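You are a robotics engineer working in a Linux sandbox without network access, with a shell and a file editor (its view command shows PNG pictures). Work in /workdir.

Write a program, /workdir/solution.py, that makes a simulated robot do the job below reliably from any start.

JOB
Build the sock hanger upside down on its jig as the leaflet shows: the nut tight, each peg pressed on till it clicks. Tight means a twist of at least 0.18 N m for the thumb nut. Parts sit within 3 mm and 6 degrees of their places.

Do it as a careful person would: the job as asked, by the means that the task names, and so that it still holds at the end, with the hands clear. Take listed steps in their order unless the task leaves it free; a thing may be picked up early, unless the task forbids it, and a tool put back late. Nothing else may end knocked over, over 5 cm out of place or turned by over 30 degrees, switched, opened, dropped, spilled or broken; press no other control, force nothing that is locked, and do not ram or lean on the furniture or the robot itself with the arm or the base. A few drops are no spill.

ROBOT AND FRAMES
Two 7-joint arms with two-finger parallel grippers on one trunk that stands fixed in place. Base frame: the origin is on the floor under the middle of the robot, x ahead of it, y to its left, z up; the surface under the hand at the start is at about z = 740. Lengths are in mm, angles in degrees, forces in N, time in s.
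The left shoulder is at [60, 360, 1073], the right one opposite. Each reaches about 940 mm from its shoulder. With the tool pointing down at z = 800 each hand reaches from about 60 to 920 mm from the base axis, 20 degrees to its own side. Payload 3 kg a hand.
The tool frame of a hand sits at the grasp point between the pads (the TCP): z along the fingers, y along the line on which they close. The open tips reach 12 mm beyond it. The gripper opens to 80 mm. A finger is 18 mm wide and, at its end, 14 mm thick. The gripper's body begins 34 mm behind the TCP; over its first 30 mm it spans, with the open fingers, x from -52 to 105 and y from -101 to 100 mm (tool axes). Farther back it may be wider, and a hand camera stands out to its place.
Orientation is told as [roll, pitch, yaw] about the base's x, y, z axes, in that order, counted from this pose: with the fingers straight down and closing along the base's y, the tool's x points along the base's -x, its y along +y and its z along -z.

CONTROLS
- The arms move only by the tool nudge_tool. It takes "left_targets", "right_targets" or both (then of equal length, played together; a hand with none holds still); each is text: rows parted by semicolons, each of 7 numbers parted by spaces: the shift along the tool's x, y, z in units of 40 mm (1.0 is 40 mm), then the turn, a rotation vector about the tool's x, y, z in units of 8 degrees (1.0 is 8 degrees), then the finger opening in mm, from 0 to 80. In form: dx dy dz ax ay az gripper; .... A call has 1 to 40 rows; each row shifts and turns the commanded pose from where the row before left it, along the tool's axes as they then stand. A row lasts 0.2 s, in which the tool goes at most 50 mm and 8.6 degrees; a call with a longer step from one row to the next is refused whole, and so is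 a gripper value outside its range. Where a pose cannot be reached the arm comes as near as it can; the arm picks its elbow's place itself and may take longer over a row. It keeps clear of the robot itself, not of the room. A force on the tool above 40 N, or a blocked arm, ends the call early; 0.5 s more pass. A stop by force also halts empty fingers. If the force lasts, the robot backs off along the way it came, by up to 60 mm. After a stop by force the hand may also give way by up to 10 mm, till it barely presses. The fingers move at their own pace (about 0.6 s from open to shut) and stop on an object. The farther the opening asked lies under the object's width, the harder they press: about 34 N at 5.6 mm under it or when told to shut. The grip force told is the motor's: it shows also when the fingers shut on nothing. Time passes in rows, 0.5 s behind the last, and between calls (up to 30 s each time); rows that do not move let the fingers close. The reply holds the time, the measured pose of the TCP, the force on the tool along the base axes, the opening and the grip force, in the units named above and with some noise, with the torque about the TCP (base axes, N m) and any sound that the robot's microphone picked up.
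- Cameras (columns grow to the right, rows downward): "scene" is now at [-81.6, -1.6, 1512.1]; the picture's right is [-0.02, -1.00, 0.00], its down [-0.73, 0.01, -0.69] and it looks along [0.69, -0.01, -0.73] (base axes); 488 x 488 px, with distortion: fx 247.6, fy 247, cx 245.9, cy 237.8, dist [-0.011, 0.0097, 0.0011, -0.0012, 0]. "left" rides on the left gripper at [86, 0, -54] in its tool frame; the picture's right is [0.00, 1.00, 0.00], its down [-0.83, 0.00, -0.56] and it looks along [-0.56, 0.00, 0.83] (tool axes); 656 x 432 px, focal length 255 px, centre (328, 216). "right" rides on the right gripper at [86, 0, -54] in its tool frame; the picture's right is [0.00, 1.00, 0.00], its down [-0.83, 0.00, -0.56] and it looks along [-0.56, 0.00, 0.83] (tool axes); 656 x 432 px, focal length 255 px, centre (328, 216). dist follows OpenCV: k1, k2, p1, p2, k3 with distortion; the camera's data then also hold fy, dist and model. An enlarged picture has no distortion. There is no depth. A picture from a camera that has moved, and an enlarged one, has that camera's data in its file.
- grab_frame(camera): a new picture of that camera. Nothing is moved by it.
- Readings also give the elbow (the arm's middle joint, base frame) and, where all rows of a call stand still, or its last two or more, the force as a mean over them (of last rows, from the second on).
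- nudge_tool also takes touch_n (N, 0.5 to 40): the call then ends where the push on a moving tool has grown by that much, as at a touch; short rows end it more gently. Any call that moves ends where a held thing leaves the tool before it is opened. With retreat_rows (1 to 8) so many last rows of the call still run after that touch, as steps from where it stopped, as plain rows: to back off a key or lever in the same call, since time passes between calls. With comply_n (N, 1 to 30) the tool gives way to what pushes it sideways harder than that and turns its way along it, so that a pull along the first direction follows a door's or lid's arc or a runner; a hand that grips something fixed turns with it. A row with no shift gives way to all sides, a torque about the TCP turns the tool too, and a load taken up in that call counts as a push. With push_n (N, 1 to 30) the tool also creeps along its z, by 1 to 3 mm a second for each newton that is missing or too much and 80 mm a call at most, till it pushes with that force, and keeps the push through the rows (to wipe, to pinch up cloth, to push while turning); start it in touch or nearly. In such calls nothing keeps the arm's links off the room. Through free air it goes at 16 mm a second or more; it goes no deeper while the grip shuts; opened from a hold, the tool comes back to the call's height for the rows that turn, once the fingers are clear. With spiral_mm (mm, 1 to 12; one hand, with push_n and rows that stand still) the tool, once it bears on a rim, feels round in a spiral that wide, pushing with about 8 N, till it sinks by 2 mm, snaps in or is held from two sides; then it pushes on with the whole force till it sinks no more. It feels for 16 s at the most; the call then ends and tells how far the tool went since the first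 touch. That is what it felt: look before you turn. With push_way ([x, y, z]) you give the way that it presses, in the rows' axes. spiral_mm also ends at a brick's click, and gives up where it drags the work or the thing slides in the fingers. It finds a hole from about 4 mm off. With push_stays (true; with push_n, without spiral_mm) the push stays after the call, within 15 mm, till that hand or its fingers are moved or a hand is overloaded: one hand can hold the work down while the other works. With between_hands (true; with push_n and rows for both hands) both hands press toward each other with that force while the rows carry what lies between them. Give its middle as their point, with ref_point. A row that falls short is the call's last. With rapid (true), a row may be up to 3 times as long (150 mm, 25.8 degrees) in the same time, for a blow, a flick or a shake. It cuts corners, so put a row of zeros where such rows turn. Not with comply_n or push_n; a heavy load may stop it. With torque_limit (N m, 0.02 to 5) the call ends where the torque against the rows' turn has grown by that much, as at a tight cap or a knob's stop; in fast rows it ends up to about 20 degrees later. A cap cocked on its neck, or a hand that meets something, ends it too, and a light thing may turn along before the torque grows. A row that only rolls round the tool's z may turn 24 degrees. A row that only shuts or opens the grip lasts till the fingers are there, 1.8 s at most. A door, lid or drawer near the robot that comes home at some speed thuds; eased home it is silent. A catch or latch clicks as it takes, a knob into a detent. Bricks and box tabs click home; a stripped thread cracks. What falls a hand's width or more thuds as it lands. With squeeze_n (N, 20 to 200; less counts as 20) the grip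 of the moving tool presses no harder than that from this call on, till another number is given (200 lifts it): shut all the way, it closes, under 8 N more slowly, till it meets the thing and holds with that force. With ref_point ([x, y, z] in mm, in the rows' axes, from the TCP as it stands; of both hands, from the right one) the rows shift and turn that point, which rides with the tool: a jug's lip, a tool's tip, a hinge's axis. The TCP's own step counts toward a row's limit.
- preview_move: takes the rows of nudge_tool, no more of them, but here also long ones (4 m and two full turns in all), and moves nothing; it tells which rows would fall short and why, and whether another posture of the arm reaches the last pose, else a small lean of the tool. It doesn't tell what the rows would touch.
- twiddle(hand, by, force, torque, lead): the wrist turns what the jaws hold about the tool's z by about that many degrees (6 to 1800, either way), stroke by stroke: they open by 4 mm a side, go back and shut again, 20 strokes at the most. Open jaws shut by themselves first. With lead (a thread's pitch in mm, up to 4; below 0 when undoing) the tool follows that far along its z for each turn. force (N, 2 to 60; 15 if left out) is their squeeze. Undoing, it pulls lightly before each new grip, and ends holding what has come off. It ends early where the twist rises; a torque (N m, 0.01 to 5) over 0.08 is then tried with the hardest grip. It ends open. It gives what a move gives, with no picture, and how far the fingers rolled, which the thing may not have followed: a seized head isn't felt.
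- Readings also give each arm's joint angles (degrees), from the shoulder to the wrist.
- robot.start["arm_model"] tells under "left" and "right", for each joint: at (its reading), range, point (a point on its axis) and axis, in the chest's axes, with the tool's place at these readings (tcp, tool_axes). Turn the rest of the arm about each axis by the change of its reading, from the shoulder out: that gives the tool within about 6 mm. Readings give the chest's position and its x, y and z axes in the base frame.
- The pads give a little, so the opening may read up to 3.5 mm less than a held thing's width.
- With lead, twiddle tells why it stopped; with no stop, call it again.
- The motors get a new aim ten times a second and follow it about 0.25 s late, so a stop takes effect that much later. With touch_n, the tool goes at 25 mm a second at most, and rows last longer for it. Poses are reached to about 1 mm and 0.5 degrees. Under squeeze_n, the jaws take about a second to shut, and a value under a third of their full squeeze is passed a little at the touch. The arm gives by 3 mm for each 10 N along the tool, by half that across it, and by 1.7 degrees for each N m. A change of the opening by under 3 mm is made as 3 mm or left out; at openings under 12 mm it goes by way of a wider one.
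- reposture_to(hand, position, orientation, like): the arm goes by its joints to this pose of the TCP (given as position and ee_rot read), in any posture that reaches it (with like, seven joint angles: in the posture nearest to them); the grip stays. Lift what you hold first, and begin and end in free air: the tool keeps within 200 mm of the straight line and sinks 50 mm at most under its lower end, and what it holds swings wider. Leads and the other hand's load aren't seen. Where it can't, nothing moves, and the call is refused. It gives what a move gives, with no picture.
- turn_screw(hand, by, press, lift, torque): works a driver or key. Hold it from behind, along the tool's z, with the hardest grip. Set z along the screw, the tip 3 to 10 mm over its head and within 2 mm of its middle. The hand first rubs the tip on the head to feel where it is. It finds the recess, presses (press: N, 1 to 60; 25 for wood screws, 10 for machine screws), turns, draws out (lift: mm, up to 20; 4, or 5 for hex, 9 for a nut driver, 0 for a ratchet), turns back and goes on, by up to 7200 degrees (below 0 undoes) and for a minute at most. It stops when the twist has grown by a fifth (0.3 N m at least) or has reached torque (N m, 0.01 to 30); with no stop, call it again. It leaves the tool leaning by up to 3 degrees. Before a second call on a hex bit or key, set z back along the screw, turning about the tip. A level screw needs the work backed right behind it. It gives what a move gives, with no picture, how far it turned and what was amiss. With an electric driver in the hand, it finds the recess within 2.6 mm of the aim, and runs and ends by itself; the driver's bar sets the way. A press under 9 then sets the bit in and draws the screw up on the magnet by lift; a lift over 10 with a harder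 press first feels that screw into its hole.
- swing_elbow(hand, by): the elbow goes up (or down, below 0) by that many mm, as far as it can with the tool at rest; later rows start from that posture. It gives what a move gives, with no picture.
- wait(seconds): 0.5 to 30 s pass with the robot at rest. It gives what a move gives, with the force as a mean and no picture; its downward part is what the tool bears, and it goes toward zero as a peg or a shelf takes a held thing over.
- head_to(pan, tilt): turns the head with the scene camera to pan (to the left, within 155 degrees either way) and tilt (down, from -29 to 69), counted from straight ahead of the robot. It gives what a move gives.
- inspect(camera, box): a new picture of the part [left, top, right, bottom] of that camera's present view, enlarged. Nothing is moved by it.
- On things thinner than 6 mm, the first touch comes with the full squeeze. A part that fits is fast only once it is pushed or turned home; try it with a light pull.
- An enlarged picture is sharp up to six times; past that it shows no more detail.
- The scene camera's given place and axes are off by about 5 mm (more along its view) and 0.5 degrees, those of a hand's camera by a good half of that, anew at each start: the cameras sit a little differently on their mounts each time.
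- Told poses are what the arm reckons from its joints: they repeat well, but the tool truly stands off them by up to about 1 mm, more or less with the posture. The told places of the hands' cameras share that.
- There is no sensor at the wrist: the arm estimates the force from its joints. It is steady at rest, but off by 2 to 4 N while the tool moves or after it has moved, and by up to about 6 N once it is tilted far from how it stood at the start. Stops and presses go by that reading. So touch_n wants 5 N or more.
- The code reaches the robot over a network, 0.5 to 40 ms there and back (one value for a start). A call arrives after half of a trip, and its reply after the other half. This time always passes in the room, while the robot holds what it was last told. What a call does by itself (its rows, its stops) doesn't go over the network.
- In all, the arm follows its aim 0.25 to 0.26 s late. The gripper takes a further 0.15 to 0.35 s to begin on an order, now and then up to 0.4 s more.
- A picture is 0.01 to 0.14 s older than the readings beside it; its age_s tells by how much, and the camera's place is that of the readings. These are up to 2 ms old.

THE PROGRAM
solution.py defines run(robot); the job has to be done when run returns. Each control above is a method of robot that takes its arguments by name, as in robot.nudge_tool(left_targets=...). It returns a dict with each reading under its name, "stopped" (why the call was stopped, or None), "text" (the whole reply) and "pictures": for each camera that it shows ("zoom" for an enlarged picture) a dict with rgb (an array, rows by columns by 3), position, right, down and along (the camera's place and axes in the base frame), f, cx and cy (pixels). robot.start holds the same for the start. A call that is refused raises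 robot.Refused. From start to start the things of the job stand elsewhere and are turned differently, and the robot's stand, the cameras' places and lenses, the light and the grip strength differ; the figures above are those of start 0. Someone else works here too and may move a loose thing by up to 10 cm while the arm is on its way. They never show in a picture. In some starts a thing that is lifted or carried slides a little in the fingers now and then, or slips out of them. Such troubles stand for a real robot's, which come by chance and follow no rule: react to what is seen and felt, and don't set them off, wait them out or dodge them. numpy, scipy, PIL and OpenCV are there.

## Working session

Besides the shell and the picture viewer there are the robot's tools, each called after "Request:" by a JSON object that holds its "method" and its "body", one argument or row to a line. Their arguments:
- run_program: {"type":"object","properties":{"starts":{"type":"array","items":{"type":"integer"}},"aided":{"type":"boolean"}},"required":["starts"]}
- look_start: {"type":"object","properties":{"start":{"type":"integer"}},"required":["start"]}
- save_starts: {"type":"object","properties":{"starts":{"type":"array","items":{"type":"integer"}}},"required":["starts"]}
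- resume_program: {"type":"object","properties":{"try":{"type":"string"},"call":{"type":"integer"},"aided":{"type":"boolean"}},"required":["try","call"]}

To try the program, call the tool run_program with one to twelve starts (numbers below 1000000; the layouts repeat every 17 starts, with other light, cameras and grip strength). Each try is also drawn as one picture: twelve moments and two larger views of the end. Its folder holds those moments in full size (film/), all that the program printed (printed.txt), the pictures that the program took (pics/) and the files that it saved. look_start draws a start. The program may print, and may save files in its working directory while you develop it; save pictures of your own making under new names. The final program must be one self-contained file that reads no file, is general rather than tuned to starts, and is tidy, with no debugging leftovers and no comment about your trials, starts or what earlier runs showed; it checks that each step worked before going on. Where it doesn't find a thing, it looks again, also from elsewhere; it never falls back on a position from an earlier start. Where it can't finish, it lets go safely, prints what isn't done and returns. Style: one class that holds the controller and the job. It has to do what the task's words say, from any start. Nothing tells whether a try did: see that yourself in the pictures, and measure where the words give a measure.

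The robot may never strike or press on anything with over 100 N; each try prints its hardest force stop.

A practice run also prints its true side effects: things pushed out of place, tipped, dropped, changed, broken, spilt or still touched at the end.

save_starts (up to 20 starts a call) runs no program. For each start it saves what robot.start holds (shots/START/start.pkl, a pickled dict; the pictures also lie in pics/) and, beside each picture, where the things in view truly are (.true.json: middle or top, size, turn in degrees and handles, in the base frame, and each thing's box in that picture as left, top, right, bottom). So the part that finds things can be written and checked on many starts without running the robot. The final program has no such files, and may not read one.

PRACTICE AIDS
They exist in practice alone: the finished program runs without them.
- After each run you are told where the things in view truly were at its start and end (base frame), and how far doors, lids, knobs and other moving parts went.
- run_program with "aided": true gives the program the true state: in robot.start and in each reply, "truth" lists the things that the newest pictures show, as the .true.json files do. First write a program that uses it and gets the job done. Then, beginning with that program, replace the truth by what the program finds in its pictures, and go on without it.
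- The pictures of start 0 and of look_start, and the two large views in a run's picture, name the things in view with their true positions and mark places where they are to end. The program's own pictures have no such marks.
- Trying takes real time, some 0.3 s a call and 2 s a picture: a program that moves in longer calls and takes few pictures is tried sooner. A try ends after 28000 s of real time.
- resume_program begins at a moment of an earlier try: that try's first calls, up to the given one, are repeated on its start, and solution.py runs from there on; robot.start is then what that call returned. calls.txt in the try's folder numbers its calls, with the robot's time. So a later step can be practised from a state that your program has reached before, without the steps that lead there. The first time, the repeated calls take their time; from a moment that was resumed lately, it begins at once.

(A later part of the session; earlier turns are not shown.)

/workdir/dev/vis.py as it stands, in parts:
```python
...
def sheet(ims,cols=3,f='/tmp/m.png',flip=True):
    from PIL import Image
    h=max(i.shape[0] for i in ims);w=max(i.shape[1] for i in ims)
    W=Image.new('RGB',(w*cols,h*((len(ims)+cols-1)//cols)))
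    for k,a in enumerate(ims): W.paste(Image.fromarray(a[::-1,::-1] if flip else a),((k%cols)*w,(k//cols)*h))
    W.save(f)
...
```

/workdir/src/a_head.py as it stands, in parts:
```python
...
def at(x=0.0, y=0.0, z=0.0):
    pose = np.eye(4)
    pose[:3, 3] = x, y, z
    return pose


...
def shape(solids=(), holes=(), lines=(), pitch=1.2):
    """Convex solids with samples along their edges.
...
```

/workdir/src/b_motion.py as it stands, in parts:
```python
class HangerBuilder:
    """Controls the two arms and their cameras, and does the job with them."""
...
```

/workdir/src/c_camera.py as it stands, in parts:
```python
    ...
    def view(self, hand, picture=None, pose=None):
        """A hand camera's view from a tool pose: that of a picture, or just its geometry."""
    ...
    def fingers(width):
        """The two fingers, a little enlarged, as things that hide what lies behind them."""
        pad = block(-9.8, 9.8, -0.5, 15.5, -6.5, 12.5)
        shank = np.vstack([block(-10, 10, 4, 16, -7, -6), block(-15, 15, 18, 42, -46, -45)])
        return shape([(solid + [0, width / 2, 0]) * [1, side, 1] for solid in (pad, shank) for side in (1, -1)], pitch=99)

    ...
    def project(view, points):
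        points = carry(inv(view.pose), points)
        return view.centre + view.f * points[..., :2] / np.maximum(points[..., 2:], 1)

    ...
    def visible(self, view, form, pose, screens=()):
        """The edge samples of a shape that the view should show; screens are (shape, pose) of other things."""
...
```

Request:
{"method": "run_program", "body": {
  "starts": [1,2,5,6,7,9,10,14],
  "aided": true
}}

```text
start 1: the program ran to its end; ended at 35 s after 18 calls; force stops 0; side effects: none; picture: runs/015_start1/film.png
truly, at the start (base frame, mm): hanger arm middle [622.0, 240.0, 749.0], turned -107.0 degrees; hanger arm middle [711.0, 266.0, 749.0], turned -88.0 degrees; hanger arm middle [754.0, 263.0, 749.0], turned -83.0 degrees; hanger arm middle [830.0, 133.0, 749.0], turned -74.0 degrees; clamp disc middle [882.0, 269.0, 746.0], turned -79.0 degrees; yellow hanger peg middle [670.0, -248.0, 779.0], turned -118.0 degrees; blue hanger peg middle [681.0, -322.0, 779.0], turned -118.0 degrees; yellow hanger peg middle [628.0, -328.0, 779.0], turned -118.0 degrees; blue hanger peg middle [709.0, -268.0, 779.0], turned -118.0 degrees; yellow hanger peg middle [653.0, -375.0, 779.0], turned -118.0 degrees; blue hanger peg middle [656.0, -275.0, 779.0], turned -118.0 degrees; yellow hanger peg middle [695.0, -295.0, 779.0], turned -118.0 degrees; blue hanger peg middle [614.0, -354.0, 779.0], turned -118.0 degrees; thumb nut middle [903.0, 158.0, 746.0], turned -105.0 degrees; red hanger peg middle [642.0, -301.0, 779.0], turned -118.0 degrees; peg board middle [661.0, -311.0, 749.0], turned -118.0 degrees
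truly, at the end (base frame, mm): hanger arm middle [622.0, 240.0, 749.0], turned -107.0 degrees; hanger arm middle [711.0, 266.0, 749.0], turned -88.0 degrees; hanger arm middle [754.0, 263.0, 749.0], turned -83.0 degrees; hanger arm middle [830.0, 133.0, 749.0], turned -74.0 degrees; clamp disc middle [882.0, 269.0, 746.0], turned -79.0 degrees; yellow hanger peg middle [670.0, -248.0, 779.0], turned -118.0 degrees; blue hanger peg middle [681.0, -322.0, 779.0], turned -118.0 degrees; yellow hanger peg middle [628.0, -328.0, 779.0], turned -118.0 degrees; blue hanger peg middle [709.0, -268.0, 779.0], turned -118.0 degrees; yellow hanger peg middle [653.0, -375.0, 779.0], turned -118.0 degrees; blue hanger peg middle [656.0, -275.0, 779.0], turned -118.0 degrees; yellow hanger peg middle [695.0, -295.0, 779.0], turned -118.0 degrees; blue hanger peg middle [614.0, -354.0, 779.0], turned -118.0 degrees; thumb nut middle [903.0, 158.0, 746.0], turned -105.0 degrees; red hanger peg middle [642.0, -301.0, 779.0], turned -118.0 degrees; hanger hub middle [775.0, -20.0, 806.0], turned -90.0 degrees
cal right True [ 0.8 -0.  -0.6] [-0.01  0.02  0.07]
cal left True [-0.2  0.3  1.6] [ 0.02 -0.1  -0.19]

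start 2: the program ran to its end; ended at 32 s after 17 calls; force stops 0; side effects: none; picture: runs/015_start2/film.png
truly, at the start (base frame, mm): hanger arm middle [629.0, 241.0, 749.0], turned -95.0 degrees; hanger arm middle [688.0, 176.0, 749.0], turned -75.0 degrees; hanger arm middle [740.0, 248.0, 749.0], turned -85.0 degrees; hanger arm middle [828.0, 224.0, 749.0], turned -91.0 degrees; clamp disc middle [818.0, 332.0, 746.0], turned -99.0 degrees; yellow hanger peg middle [650.0, -230.0, 779.0], turned -65.0 degrees; blue hanger peg middle [716.0, -265.0, 779.0], turned -65.0 degrees; yellow hanger peg middle [689.0, -311.0, 779.0], turned -65.0 degrees; blue hanger peg middle [690.0, -211.0, 779.0], turned -65.0 degrees; yellow hanger peg middle [742.0, -319.0, 779.0], turned -65.0 degrees; blue hanger peg middle [663.0, -257.0, 779.0], turned -65.0 degrees; yellow hanger peg middle [703.0, -238.0, 779.0], turned -65.0 degrees; blue hanger peg middle [702.0, -338.0, 779.0], turned -65.0 degrees; thumb nut middle [841.0, 118.0, 746.0], turned -110.0 degrees; red hanger peg middle [676.0, -284.0, 779.0], turned -65.0 degrees; hanger hub middle [775.0, -20.0, 806.0], turned -90.0 degrees
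truly, at the end (base frame, mm): hanger arm middle [629.0, 241.0, 749.0], turned -95.0 degrees; hanger arm middle [688.0, 176.0, 749.0], turned -75.0 degrees; hanger arm middle [740.0, 248.0, 749.0], turned -85.0 degrees; hanger arm middle [828.0, 224.0, 749.0], turned -91.0 degrees; clamp disc middle [818.0, 332.0, 746.0], turned -99.0 degrees; yellow hanger peg middle [650.0, -230.0, 779.0], turned -65.0 degrees; blue hanger peg middle [716.0, -265.0, 779.0], turned -65.0 degrees; yellow hanger peg middle [689.0, -311.0, 779.0], turned -65.0 degrees; blue hanger peg middle [690.0, -211.0, 779.0], turned -65.0 degrees; yellow hanger peg middle [742.0, -319.0, 779.0], turned -65.0 degrees; blue hanger peg middle [663.0, -257.0, 779.0], turned -65.0 degrees; yellow hanger peg middle [703.0, -238.0, 779.0], turned -65.0 degrees; blue hanger peg middle [702.0, -338.0, 779.0], turned -65.0 degrees; thumb nut middle [841.0, 118.0, 746.0], turned -110.0 degrees; red hanger peg middle [676.0, -284.0, 779.0], turned -65.0 degrees; hanger hub middle [775.0, -20.0, 806.0], turned -90.0 degrees
cal right True [1.  0.3 2.4] [ 0.06 -0.05 -0.01]
cal left True [2.7 4.5 0. ] [-0.06 -0.06 -0.34]

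start 5: the program ran to its end; ended at 33 s after 18 calls; force stops 0; side effects: none; picture: runs/015_start5/film.png
truly, at the start (base frame, mm): hanger arm middle [645.0, 235.0, 749.0], turned -108.0 degrees; hanger arm middle [713.0, 285.0, 749.0], turned -92.0 degrees; hanger arm middle [765.0, 236.0, 749.0], turned -96.0 degrees; hanger arm middle [816.0, 167.0, 749.0], turned -90.0 degrees; clamp disc middle [886.0, 267.0, 746.0], turned -96.0 degrees; yellow hanger peg middle [770.0, -261.0, 779.0], turned -93.0 degrees; blue hanger peg middle [811.0, -324.0, 779.0], turned -93.0 degrees; yellow hanger peg middle [765.0, -351.0, 779.0], turned -93.0 degrees; blue hanger peg middle [814.0, -264.0, 779.0], turned -93.0 degrees; yellow hanger peg middle [807.0, -384.0, 779.0], turned -93.0 degrees; blue hanger peg middle [768.0, -291.0, 779.0], turned -93.0 degrees; yellow hanger peg middle [812.0, -294.0, 779.0], turned -93.0 degrees; blue hanger peg middle [763.0, -381.0, 779.0], turned -93.0 degrees; thumb nut middle [912.0, 129.0, 746.0], turned -112.0 degrees; red hanger peg middle [767.0, -321.0, 779.0], turned -93.0 degrees; hanger hub middle [775.0, -20.0, 806.0], turned -90.0 degrees
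truly, at the end (base frame, mm): hanger arm middle [645.0, 235.0, 749.0], turned -108.0 degrees; hanger arm middle [713.0, 285.0, 749.0], turned -92.0 degrees; hanger arm middle [765.0, 236.0, 749.0], turned -96.0 degrees; hanger arm middle [816.0, 167.0, 749.0], turned -90.0 degrees; clamp disc middle [886.0, 267.0, 746.0], turned -96.0 degrees; yellow hanger peg middle [770.0, -261.0, 779.0], turned -93.0 degrees; blue hanger peg middle [811.0, -324.0, 779.0], turned -93.0 degrees; yellow hanger peg middle [765.0, -351.0, 779.0], turned -93.0 degrees; blue hanger peg middle [814.0, -264.0, 779.0], turned -93.0 degrees; yellow hanger peg middle [807.0, -384.0, 779.0], turned -93.0 degrees; blue hanger peg middle [768.0, -291.0, 779.0], turned -93.0 degrees; yellow hanger peg middle [812.0, -294.0, 779.0], turned -93.0 degrees; blue hanger peg middle [763.0, -381.0, 779.0], turned -93.0 degrees; thumb nut middle [912.0, 129.0, 746.0], turned -112.0 degrees; red hanger peg middle [767.0, -321.0, 779.0], turned -93.0 degrees; hanger hub middle [775.0, -20.0, 806.0], turned -90.0 degrees
cal right True [-1.5 -0.6 -0.8] [0.   0.07 0.28]
cal left True [-1.2  1.6  3.6] [ 0.07 -0.01 -0.16]

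start 6: the program ran to its end; ended at 29 s after 17 calls; force stops 0; side effects: none; picture: runs/015_start6/film.png
truly, at the start (base frame, mm): hanger arm middle [629.0, 213.0, 749.0], turned -88.0 degrees; hanger arm middle [715.0, 179.0, 749.0], turned -85.0 degrees; hanger arm middle [755.0, 240.0, 749.0], turned -88.0 degrees; hanger arm middle [809.0, 154.0, 749.0], turned -94.0 degrees; clamp disc middle [845.0, 331.0, 746.0], turned -116.0 degrees; yellow hanger peg middle [787.0, -182.0, 779.0], turned -122.0 degrees; blue hanger peg middle [793.0, -256.0, 779.0], turned -122.0 degrees; yellow hanger peg middle [739.0, -259.0, 779.0], turned -122.0 degrees; blue hanger peg middle [824.0, -205.0, 779.0], turned -122.0 degrees; yellow hanger peg middle [761.0, -307.0, 779.0], turned -122.0 degrees; blue hanger peg middle [771.0, -208.0, 779.0], turned -122.0 degrees; yellow hanger peg middle [808.0, -231.0, 779.0], turned -122.0 degrees; blue hanger peg middle [724.0, -284.0, 779.0], turned -122.0 degrees; thumb nut middle [879.0, 121.0, 746.0], turned -60.0 degrees; red hanger peg middle [755.0, -233.0, 779.0], turned -122.0 degrees; hanger hub middle [775.0, -20.0, 806.0], turned -90.0 degrees
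truly, at the end (base frame, mm): hanger arm middle [629.0, 213.0, 749.0], turned -88.0 degrees; hanger arm middle [715.0, 179.0, 749.0], turned -85.0 degrees; hanger arm middle [755.0, 240.0, 749.0], turned -88.0 degrees; hanger arm middle [809.0, 154.0, 749.0], turned -94.0 degrees; clamp disc middle [845.0, 331.0, 746.0], turned -116.0 degrees; yellow hanger peg middle [787.0, -182.0, 779.0], turned -122.0 degrees; blue hanger peg middle [793.0, -256.0, 779.0], turned -122.0 degrees; yellow hanger peg middle [739.0, -259.0, 779.0], turned -122.0 degrees; blue hanger peg middle [824.0, -205.0, 779.0], turned -122.0 degrees; yellow hanger peg middle [761.0, -307.0, 779.0], turned -122.0 degrees; blue hanger peg middle [771.0, -208.0, 779.0], turned -122.0 degrees; yellow hanger peg middle [808.0, -231.0, 779.0], turned -122.0 degrees; blue hanger peg middle [724.0, -284.0, 779.0], turned -122.0 degrees; thumb nut middle [879.0, 121.0, 746.0], turned -60.0 degrees; red hanger peg middle [755.0, -233.0, 779.0], turned -122.0 degrees; hanger hub middle [775.0, -20.0, 806.0], turned -90.0 degrees
cal right True [-2.2 -2.6  3.5] [0.07 0.03 0.15]
cal left True [-0.1 -0.6 -3.1] [-0.01 -0.05 -0.21]

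start 7: the program ran to its end; ended at 34 s after 17 calls; force stops 0; side effects: none; picture: runs/015_start7/film.png
truly, at the start (base frame, mm): hanger arm middle [621.0, 212.0, 749.0], turned -60.0 degrees; hanger arm middle [699.0, 127.0, 749.0], turned -101.0 degrees; hanger arm middle [744.0, 179.0, 749.0], turned -91.0 degrees; hanger arm middle [815.0, 247.0, 749.0], turned -71.0 degrees; clamp disc middle [915.0, 260.0, 746.0], turned -64.0 degrees; yellow hanger peg middle [703.0, -276.0, 779.0], turned -99.0 degrees; blue hanger peg middle [736.0, -343.0, 779.0], turned -99.0 degrees; yellow hanger peg middle [688.0, -365.0, 779.0], turned -99.0 degrees; blue hanger peg middle [746.0, -284.0, 779.0], turned -99.0 degrees; yellow hanger peg middle [727.0, -402.0, 779.0], turned -99.0 degrees; blue hanger peg middle [698.0, -306.0, 779.0], turned -99.0 degrees; yellow hanger peg middle [741.0, -313.0, 779.0], turned -99.0 degrees; blue hanger peg middle [683.0, -395.0, 779.0], turned -99.0 degrees; thumb nut middle [848.0, 98.0, 746.0], turned -89.0 degrees; red hanger peg middle [693.0, -336.0, 779.0], turned -99.0 degrees; hanger hub middle [775.0, -20.0, 806.0], turned -90.0 degrees
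truly, at the end (base frame, mm): hanger arm middle [621.0, 212.0, 749.0], turned -60.0 degrees; hanger arm middle [699.0, 127.0, 749.0], turned -101.0 degrees; hanger arm middle [744.0, 179.0, 749.0], turned -91.0 degrees; hanger arm middle [815.0, 247.0, 749.0], turned -71.0 degrees; clamp disc middle [915.0, 260.0, 746.0], turned -64.0 degrees; yellow hanger peg middle [703.0, -276.0, 779.0], turned -99.0 degrees; blue hanger peg middle [736.0, -343.0, 779.0], turned -99.0 degrees; yellow hanger peg middle [688.0, -365.0, 779.0], turned -99.0 degrees; blue hanger peg middle [746.0, -284.0, 779.0], turned -99.0 degrees; yellow hanger peg middle [727.0, -402.0, 779.0], turned -99.0 degrees; blue hanger peg middle [698.0, -306.0, 779.0], turned -99.0 degrees; yellow hanger peg middle [741.0, -313.0, 779.0], turned -99.0 degrees; blue hanger peg middle [683.0, -395.0, 779.0], turned -99.0 degrees; thumb nut middle [848.0, 98.0, 746.0], turned -89.0 degrees; red hanger peg middle [693.0, -336.0, 779.0], turned -99.0 degrees; hanger hub middle [775.0, -20.0, 806.0], turned -90.0 degrees
cal right True [0.9 2.3 0.4] [-0.03  0.13  0.39]
cal left True [-0.7  0.7 -0.4] [ 0.01 -0.05 -0.09]

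start 9: the program ran to its end; ended at 34 s after 18 calls; force stops 0; side effects: none; picture: runs/015_start9/film.png
truly, at the start (base frame, mm): hanger arm middle [600.0, 192.0, 749.0], turned -97.0 degrees; hanger arm middle [662.0, 140.0, 749.0], turned -81.0 degrees; hanger arm middle [736.0, 208.0, 749.0], turned -100.0 degrees; hanger arm middle [794.0, 291.0, 749.0], turned -103.0 degrees; clamp disc middle [927.0, 295.0, 746.0], turned -119.0 degrees; yellow hanger peg middle [674.0, -240.0, 779.0], turned -118.0 degrees; blue hanger peg middle [684.0, -313.0, 779.0], turned -118.0 degrees; yellow hanger peg middle [631.0, -319.0, 779.0], turned -118.0 degrees; blue hanger peg middle [712.0, -260.0, 779.0], turned -118.0 degrees; yellow hanger peg middle [656.0, -366.0, 779.0], turned -118.0 degrees; blue hanger peg middle [660.0, -266.0, 779.0], turned -118.0 degrees; yellow hanger peg middle [698.0, -287.0, 779.0], turned -118.0 degrees; blue hanger peg middle [617.0, -346.0, 779.0], turned -118.0 degrees; thumb nut middle [833.0, 92.0, 746.0], turned -60.0 degrees; red hanger peg middle [645.0, -293.0, 779.0], turned -118.0 degrees; hanger hub middle [775.0, -20.0, 806.0], turned -90.0 degrees
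truly, at the end (base frame, mm): hanger arm middle [600.0, 192.0, 749.0], turned -97.0 degrees; hanger arm middle [662.0, 140.0, 749.0], turned -81.0 degrees; hanger arm middle [736.0, 208.0, 749.0], turned -100.0 degrees; hanger arm middle [794.0, 291.0, 749.0], turned -103.0 degrees; clamp disc middle [927.0, 295.0, 746.0], turned -119.0 degrees; yellow hanger peg middle [674.0, -240.0, 779.0], turned -118.0 degrees; blue hanger peg middle [684.0, -313.0, 779.0], turned -118.0 degrees; yellow hanger peg middle [631.0, -319.0, 779.0], turned -118.0 degrees; blue hanger peg middle [712.0, -260.0, 779.0], turned -118.0 degrees; yellow hanger peg middle [656.0, -366.0, 779.0], turned -118.0 degrees; blue hanger peg middle [660.0, -266.0, 779.0], turned -118.0 degrees; yellow hanger peg middle [698.0, -287.0, 779.0], turned -118.0 degrees; blue hanger peg middle [617.0, -346.0, 779.0], turned -118.0 degrees; thumb nut middle [833.0, 92.0, 746.0], turned -60.0 degrees; red hanger peg middle [645.0, -293.0, 779.0], turned -118.0 degrees; hanger hub middle [775.0, -20.0, 806.0], turned -90.0 degrees
cal right True [1.4 0.1 2.2] [0.03 0.02 0.  ]
cal left True [ 2.1  0.3 -1.3] [-0.   -0.05 -0.3 ]

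start 10: the program ran to its end; ended at 34 s after 18 calls; force stops 0; side effects: none; picture: runs/015_start10/film.png
truly, at the start (base frame, mm): hanger arm middle [638.0, 189.0, 749.0], turned -108.0 degrees; hanger arm middle [699.0, 267.0, 749.0], turned -83.0 degrees; hanger arm middle [741.0, 250.0, 749.0], turned -93.0 degrees; hanger arm middle [806.0, 248.0, 749.0], turned -107.0 degrees; clamp disc middle [910.0, 281.0, 746.0], turned -77.0 degrees; yellow hanger peg middle [789.0, -269.0, 779.0], turned -89.0 degrees; blue hanger peg middle [834.0, -328.0, 779.0], turned -89.0 degrees; yellow hanger peg middle [791.0, -359.0, 779.0], turned -89.0 degrees; blue hanger peg middle [833.0, -268.0, 779.0], turned -89.0 degrees; yellow hanger peg middle [836.0, -388.0, 779.0], turned -89.0 degrees; blue hanger peg middle [790.0, -299.0, 779.0], turned -89.0 degrees; yellow hanger peg middle [834.0, -298.0, 779.0], turned -89.0 degrees; blue hanger peg middle [792.0, -389.0, 779.0], turned -89.0 degrees; thumb nut middle [811.0, 136.0, 746.0], turned -67.0 degrees; red hanger peg middle [790.0, -329.0, 779.0], turned -89.0 degrees; hanger hub middle [775.0, -20.0, 806.0], turned -90.0 degrees
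truly, at the end (base frame, mm): hanger arm middle [638.0, 189.0, 749.0], turned -108.0 degrees; hanger arm middle [699.0, 267.0, 749.0], turned -83.0 degrees; hanger arm middle [741.0, 250.0, 749.0], turned -93.0 degrees; hanger arm middle [806.0, 248.0, 749.0], turned -107.0 degrees; clamp disc middle [910.0, 281.0, 746.0], turned -77.0 degrees; yellow hanger peg middle [789.0, -269.0, 779.0], turned -89.0 degrees; blue hanger peg middle [834.0, -328.0, 779.0], turned -89.0 degrees; yellow hanger peg middle [791.0, -359.0, 779.0], turned -89.0 degrees; blue hanger peg middle [833.0, -268.0, 779.0], turned -89.0 degrees; yellow hanger peg middle [836.0, -388.0, 779.0], turned -89.0 degrees; blue hanger peg middle [790.0, -299.0, 779.0], turned -89.0 degrees; yellow hanger peg middle [834.0, -298.0, 779.0], turned -89.0 degrees; blue hanger peg middle [792.0, -389.0, 779.0], turned -89.0 degrees; thumb nut middle [811.0, 136.0, 746.0], turned -67.0 degrees; red hanger peg middle [790.0, -329.0, 779.0], turned -89.0 degrees; hanger hub middle [775.0, -20.0, 806.0], turned -90.0 degrees
cal right True [1.4 1.7 5. ] [ 0.03 -0.04 -0.01]
cal left True [-0.5  2.1  0.5] [-0.02  0.12  0.05]

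start 14: the program ran to its end; ended at 36 s after 18 calls; force stops 0; side effects: none; picture: runs/015_start14/film.png
truly, at the start (base frame, mm): hanger arm middle [599.0, 230.0, 749.0], turned -89.0 degrees; hanger arm middle [703.0, 181.0, 749.0], turned -75.0 degrees; hanger arm middle [759.0, 256.0, 749.0], turned -89.0 degrees; hanger arm middle [822.0, 205.0, 749.0], turned -91.0 degrees; clamp disc middle [877.0, 279.0, 746.0], turned -87.0 degrees; yellow hanger peg middle [794.0, -284.0, 779.0], turned -67.0 degrees; blue hanger peg middle [858.0, -322.0, 779.0], turned -67.0 degrees; yellow hanger peg middle [829.0, -366.0, 779.0], turned -67.0 degrees; blue hanger peg middle [834.0, -266.0, 779.0], turned -67.0 degrees; yellow hanger peg middle [881.0, -377.0, 779.0], turned -67.0 degrees; blue hanger peg middle [806.0, -311.0, 779.0], turned -67.0 degrees; yellow hanger peg middle [846.0, -294.0, 779.0], turned -67.0 degrees; blue hanger peg middle [841.0, -394.0, 779.0], turned -67.0 degrees; thumb nut middle [901.0, 177.0, 746.0], turned -112.0 degrees; red hanger peg middle [817.0, -339.0, 779.0], turned -67.0 degrees; hanger hub middle [775.0, -20.0, 806.0], turned -90.0 degrees
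truly, at the end (base frame, mm): hanger arm middle [599.0, 230.0, 749.0], turned -89.0 degrees; hanger arm middle [703.0, 181.0, 749.0], turned -75.0 degrees; hanger arm middle [759.0, 256.0, 749.0], turned -89.0 degrees; hanger arm middle [822.0, 205.0, 749.0], turned -91.0 degrees; clamp disc middle [877.0, 279.0, 746.0], turned -87.0 degrees; yellow hanger peg middle [794.0, -284.0, 779.0], turned -67.0 degrees; blue hanger peg middle [858.0, -322.0, 779.0], turned -67.0 degrees; yellow hanger peg middle [829.0, -366.0, 779.0], turned -67.0 degrees; blue hanger peg middle [834.0, -266.0, 779.0], turned -67.0 degrees; yellow hanger peg middle [881.0, -377.0, 779.0], turned -67.0 degrees; blue hanger peg middle [806.0, -311.0, 779.0], turned -67.0 degrees; yellow hanger peg middle [846.0, -294.0, 779.0], turned -67.0 degrees; blue hanger peg middle [841.0, -394.0, 779.0], turned -67.0 degrees; thumb nut middle [901.0, 177.0, 746.0], turned -112.0 degrees; red hanger peg middle [817.0, -339.0, 779.0], turned -67.0 degrees; hanger hub middle [775.0, -20.0, 806.0], turned -90.0 degrees
cal right True [ 4.   1.9 -1.8] [-0.05  0.11  0.04]
cal left True [-3.9  0.9 -2.7] [-0.01 -0.06  0.08]
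```

```bash
cd /workdir; cat > dev/h.py <<'EOF'
import sys,glob,pickle,types,time; sys.path.insert(0,'/workdir'); sys.path.insert(0,'/workdir/dev')
import numpy as np, cv2
from vis import sheet
def load(*files):
    src=''.join(open('/workdir/src/'+f).read() for f in files); m=types.ModuleType('sol'); exec(compile(src,'sol','exec'),m.__dict__); open('/tmp/sol.py','w').write(src); return m
def builder(S,start): return S.HangerBuilder(types.SimpleNamespace(start=start))
def overlay(b,v,items,S=1,col=(255,0,255),screens=()):
    im=cv2.resize(np.clip(v.image,0,255).astype(np.uint8),None,fx=S,fy=S,interpolation=cv2.INTER_CUBIC)
    for form,pose in items:
        e=b.visible(v,form,pose,screens)
        for u in b.project(v,e[:,:3]@pose[:3,:3].T+pose[:3,3]):
            cv2.circle(im,tuple(np.round(((u+.5)*S-.5)*8).astype(int)),5,col,-1,cv2.LINE_AA,3)
    return im
EOF
python3 - <<'EOF'
import sys; sys.path.insert(0,'dev')
from h import *
S=load('a_head.py','b_motion.py','c_camera.py'); ims=[]
for s in (2,5,9):
    D=pickle.load(open(f'runs/015_start{s}/log.pkl','rb')); b=builder(S,D['start'])
    for L in D['log']:
        b.state=L['state']; h=L['hand']; b.mount[h]=L['mount']; v=b.view(h,L['pic'])
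        f,p=v.fingers[0]
        ims.append(overlay(b,v,[(S.shape(f.solids),p),(b.shapes['jig'],S.at(775.2,-20.4,740))]))
sheet(ims,flip=False)
EOF
```

```text
(no output)
```

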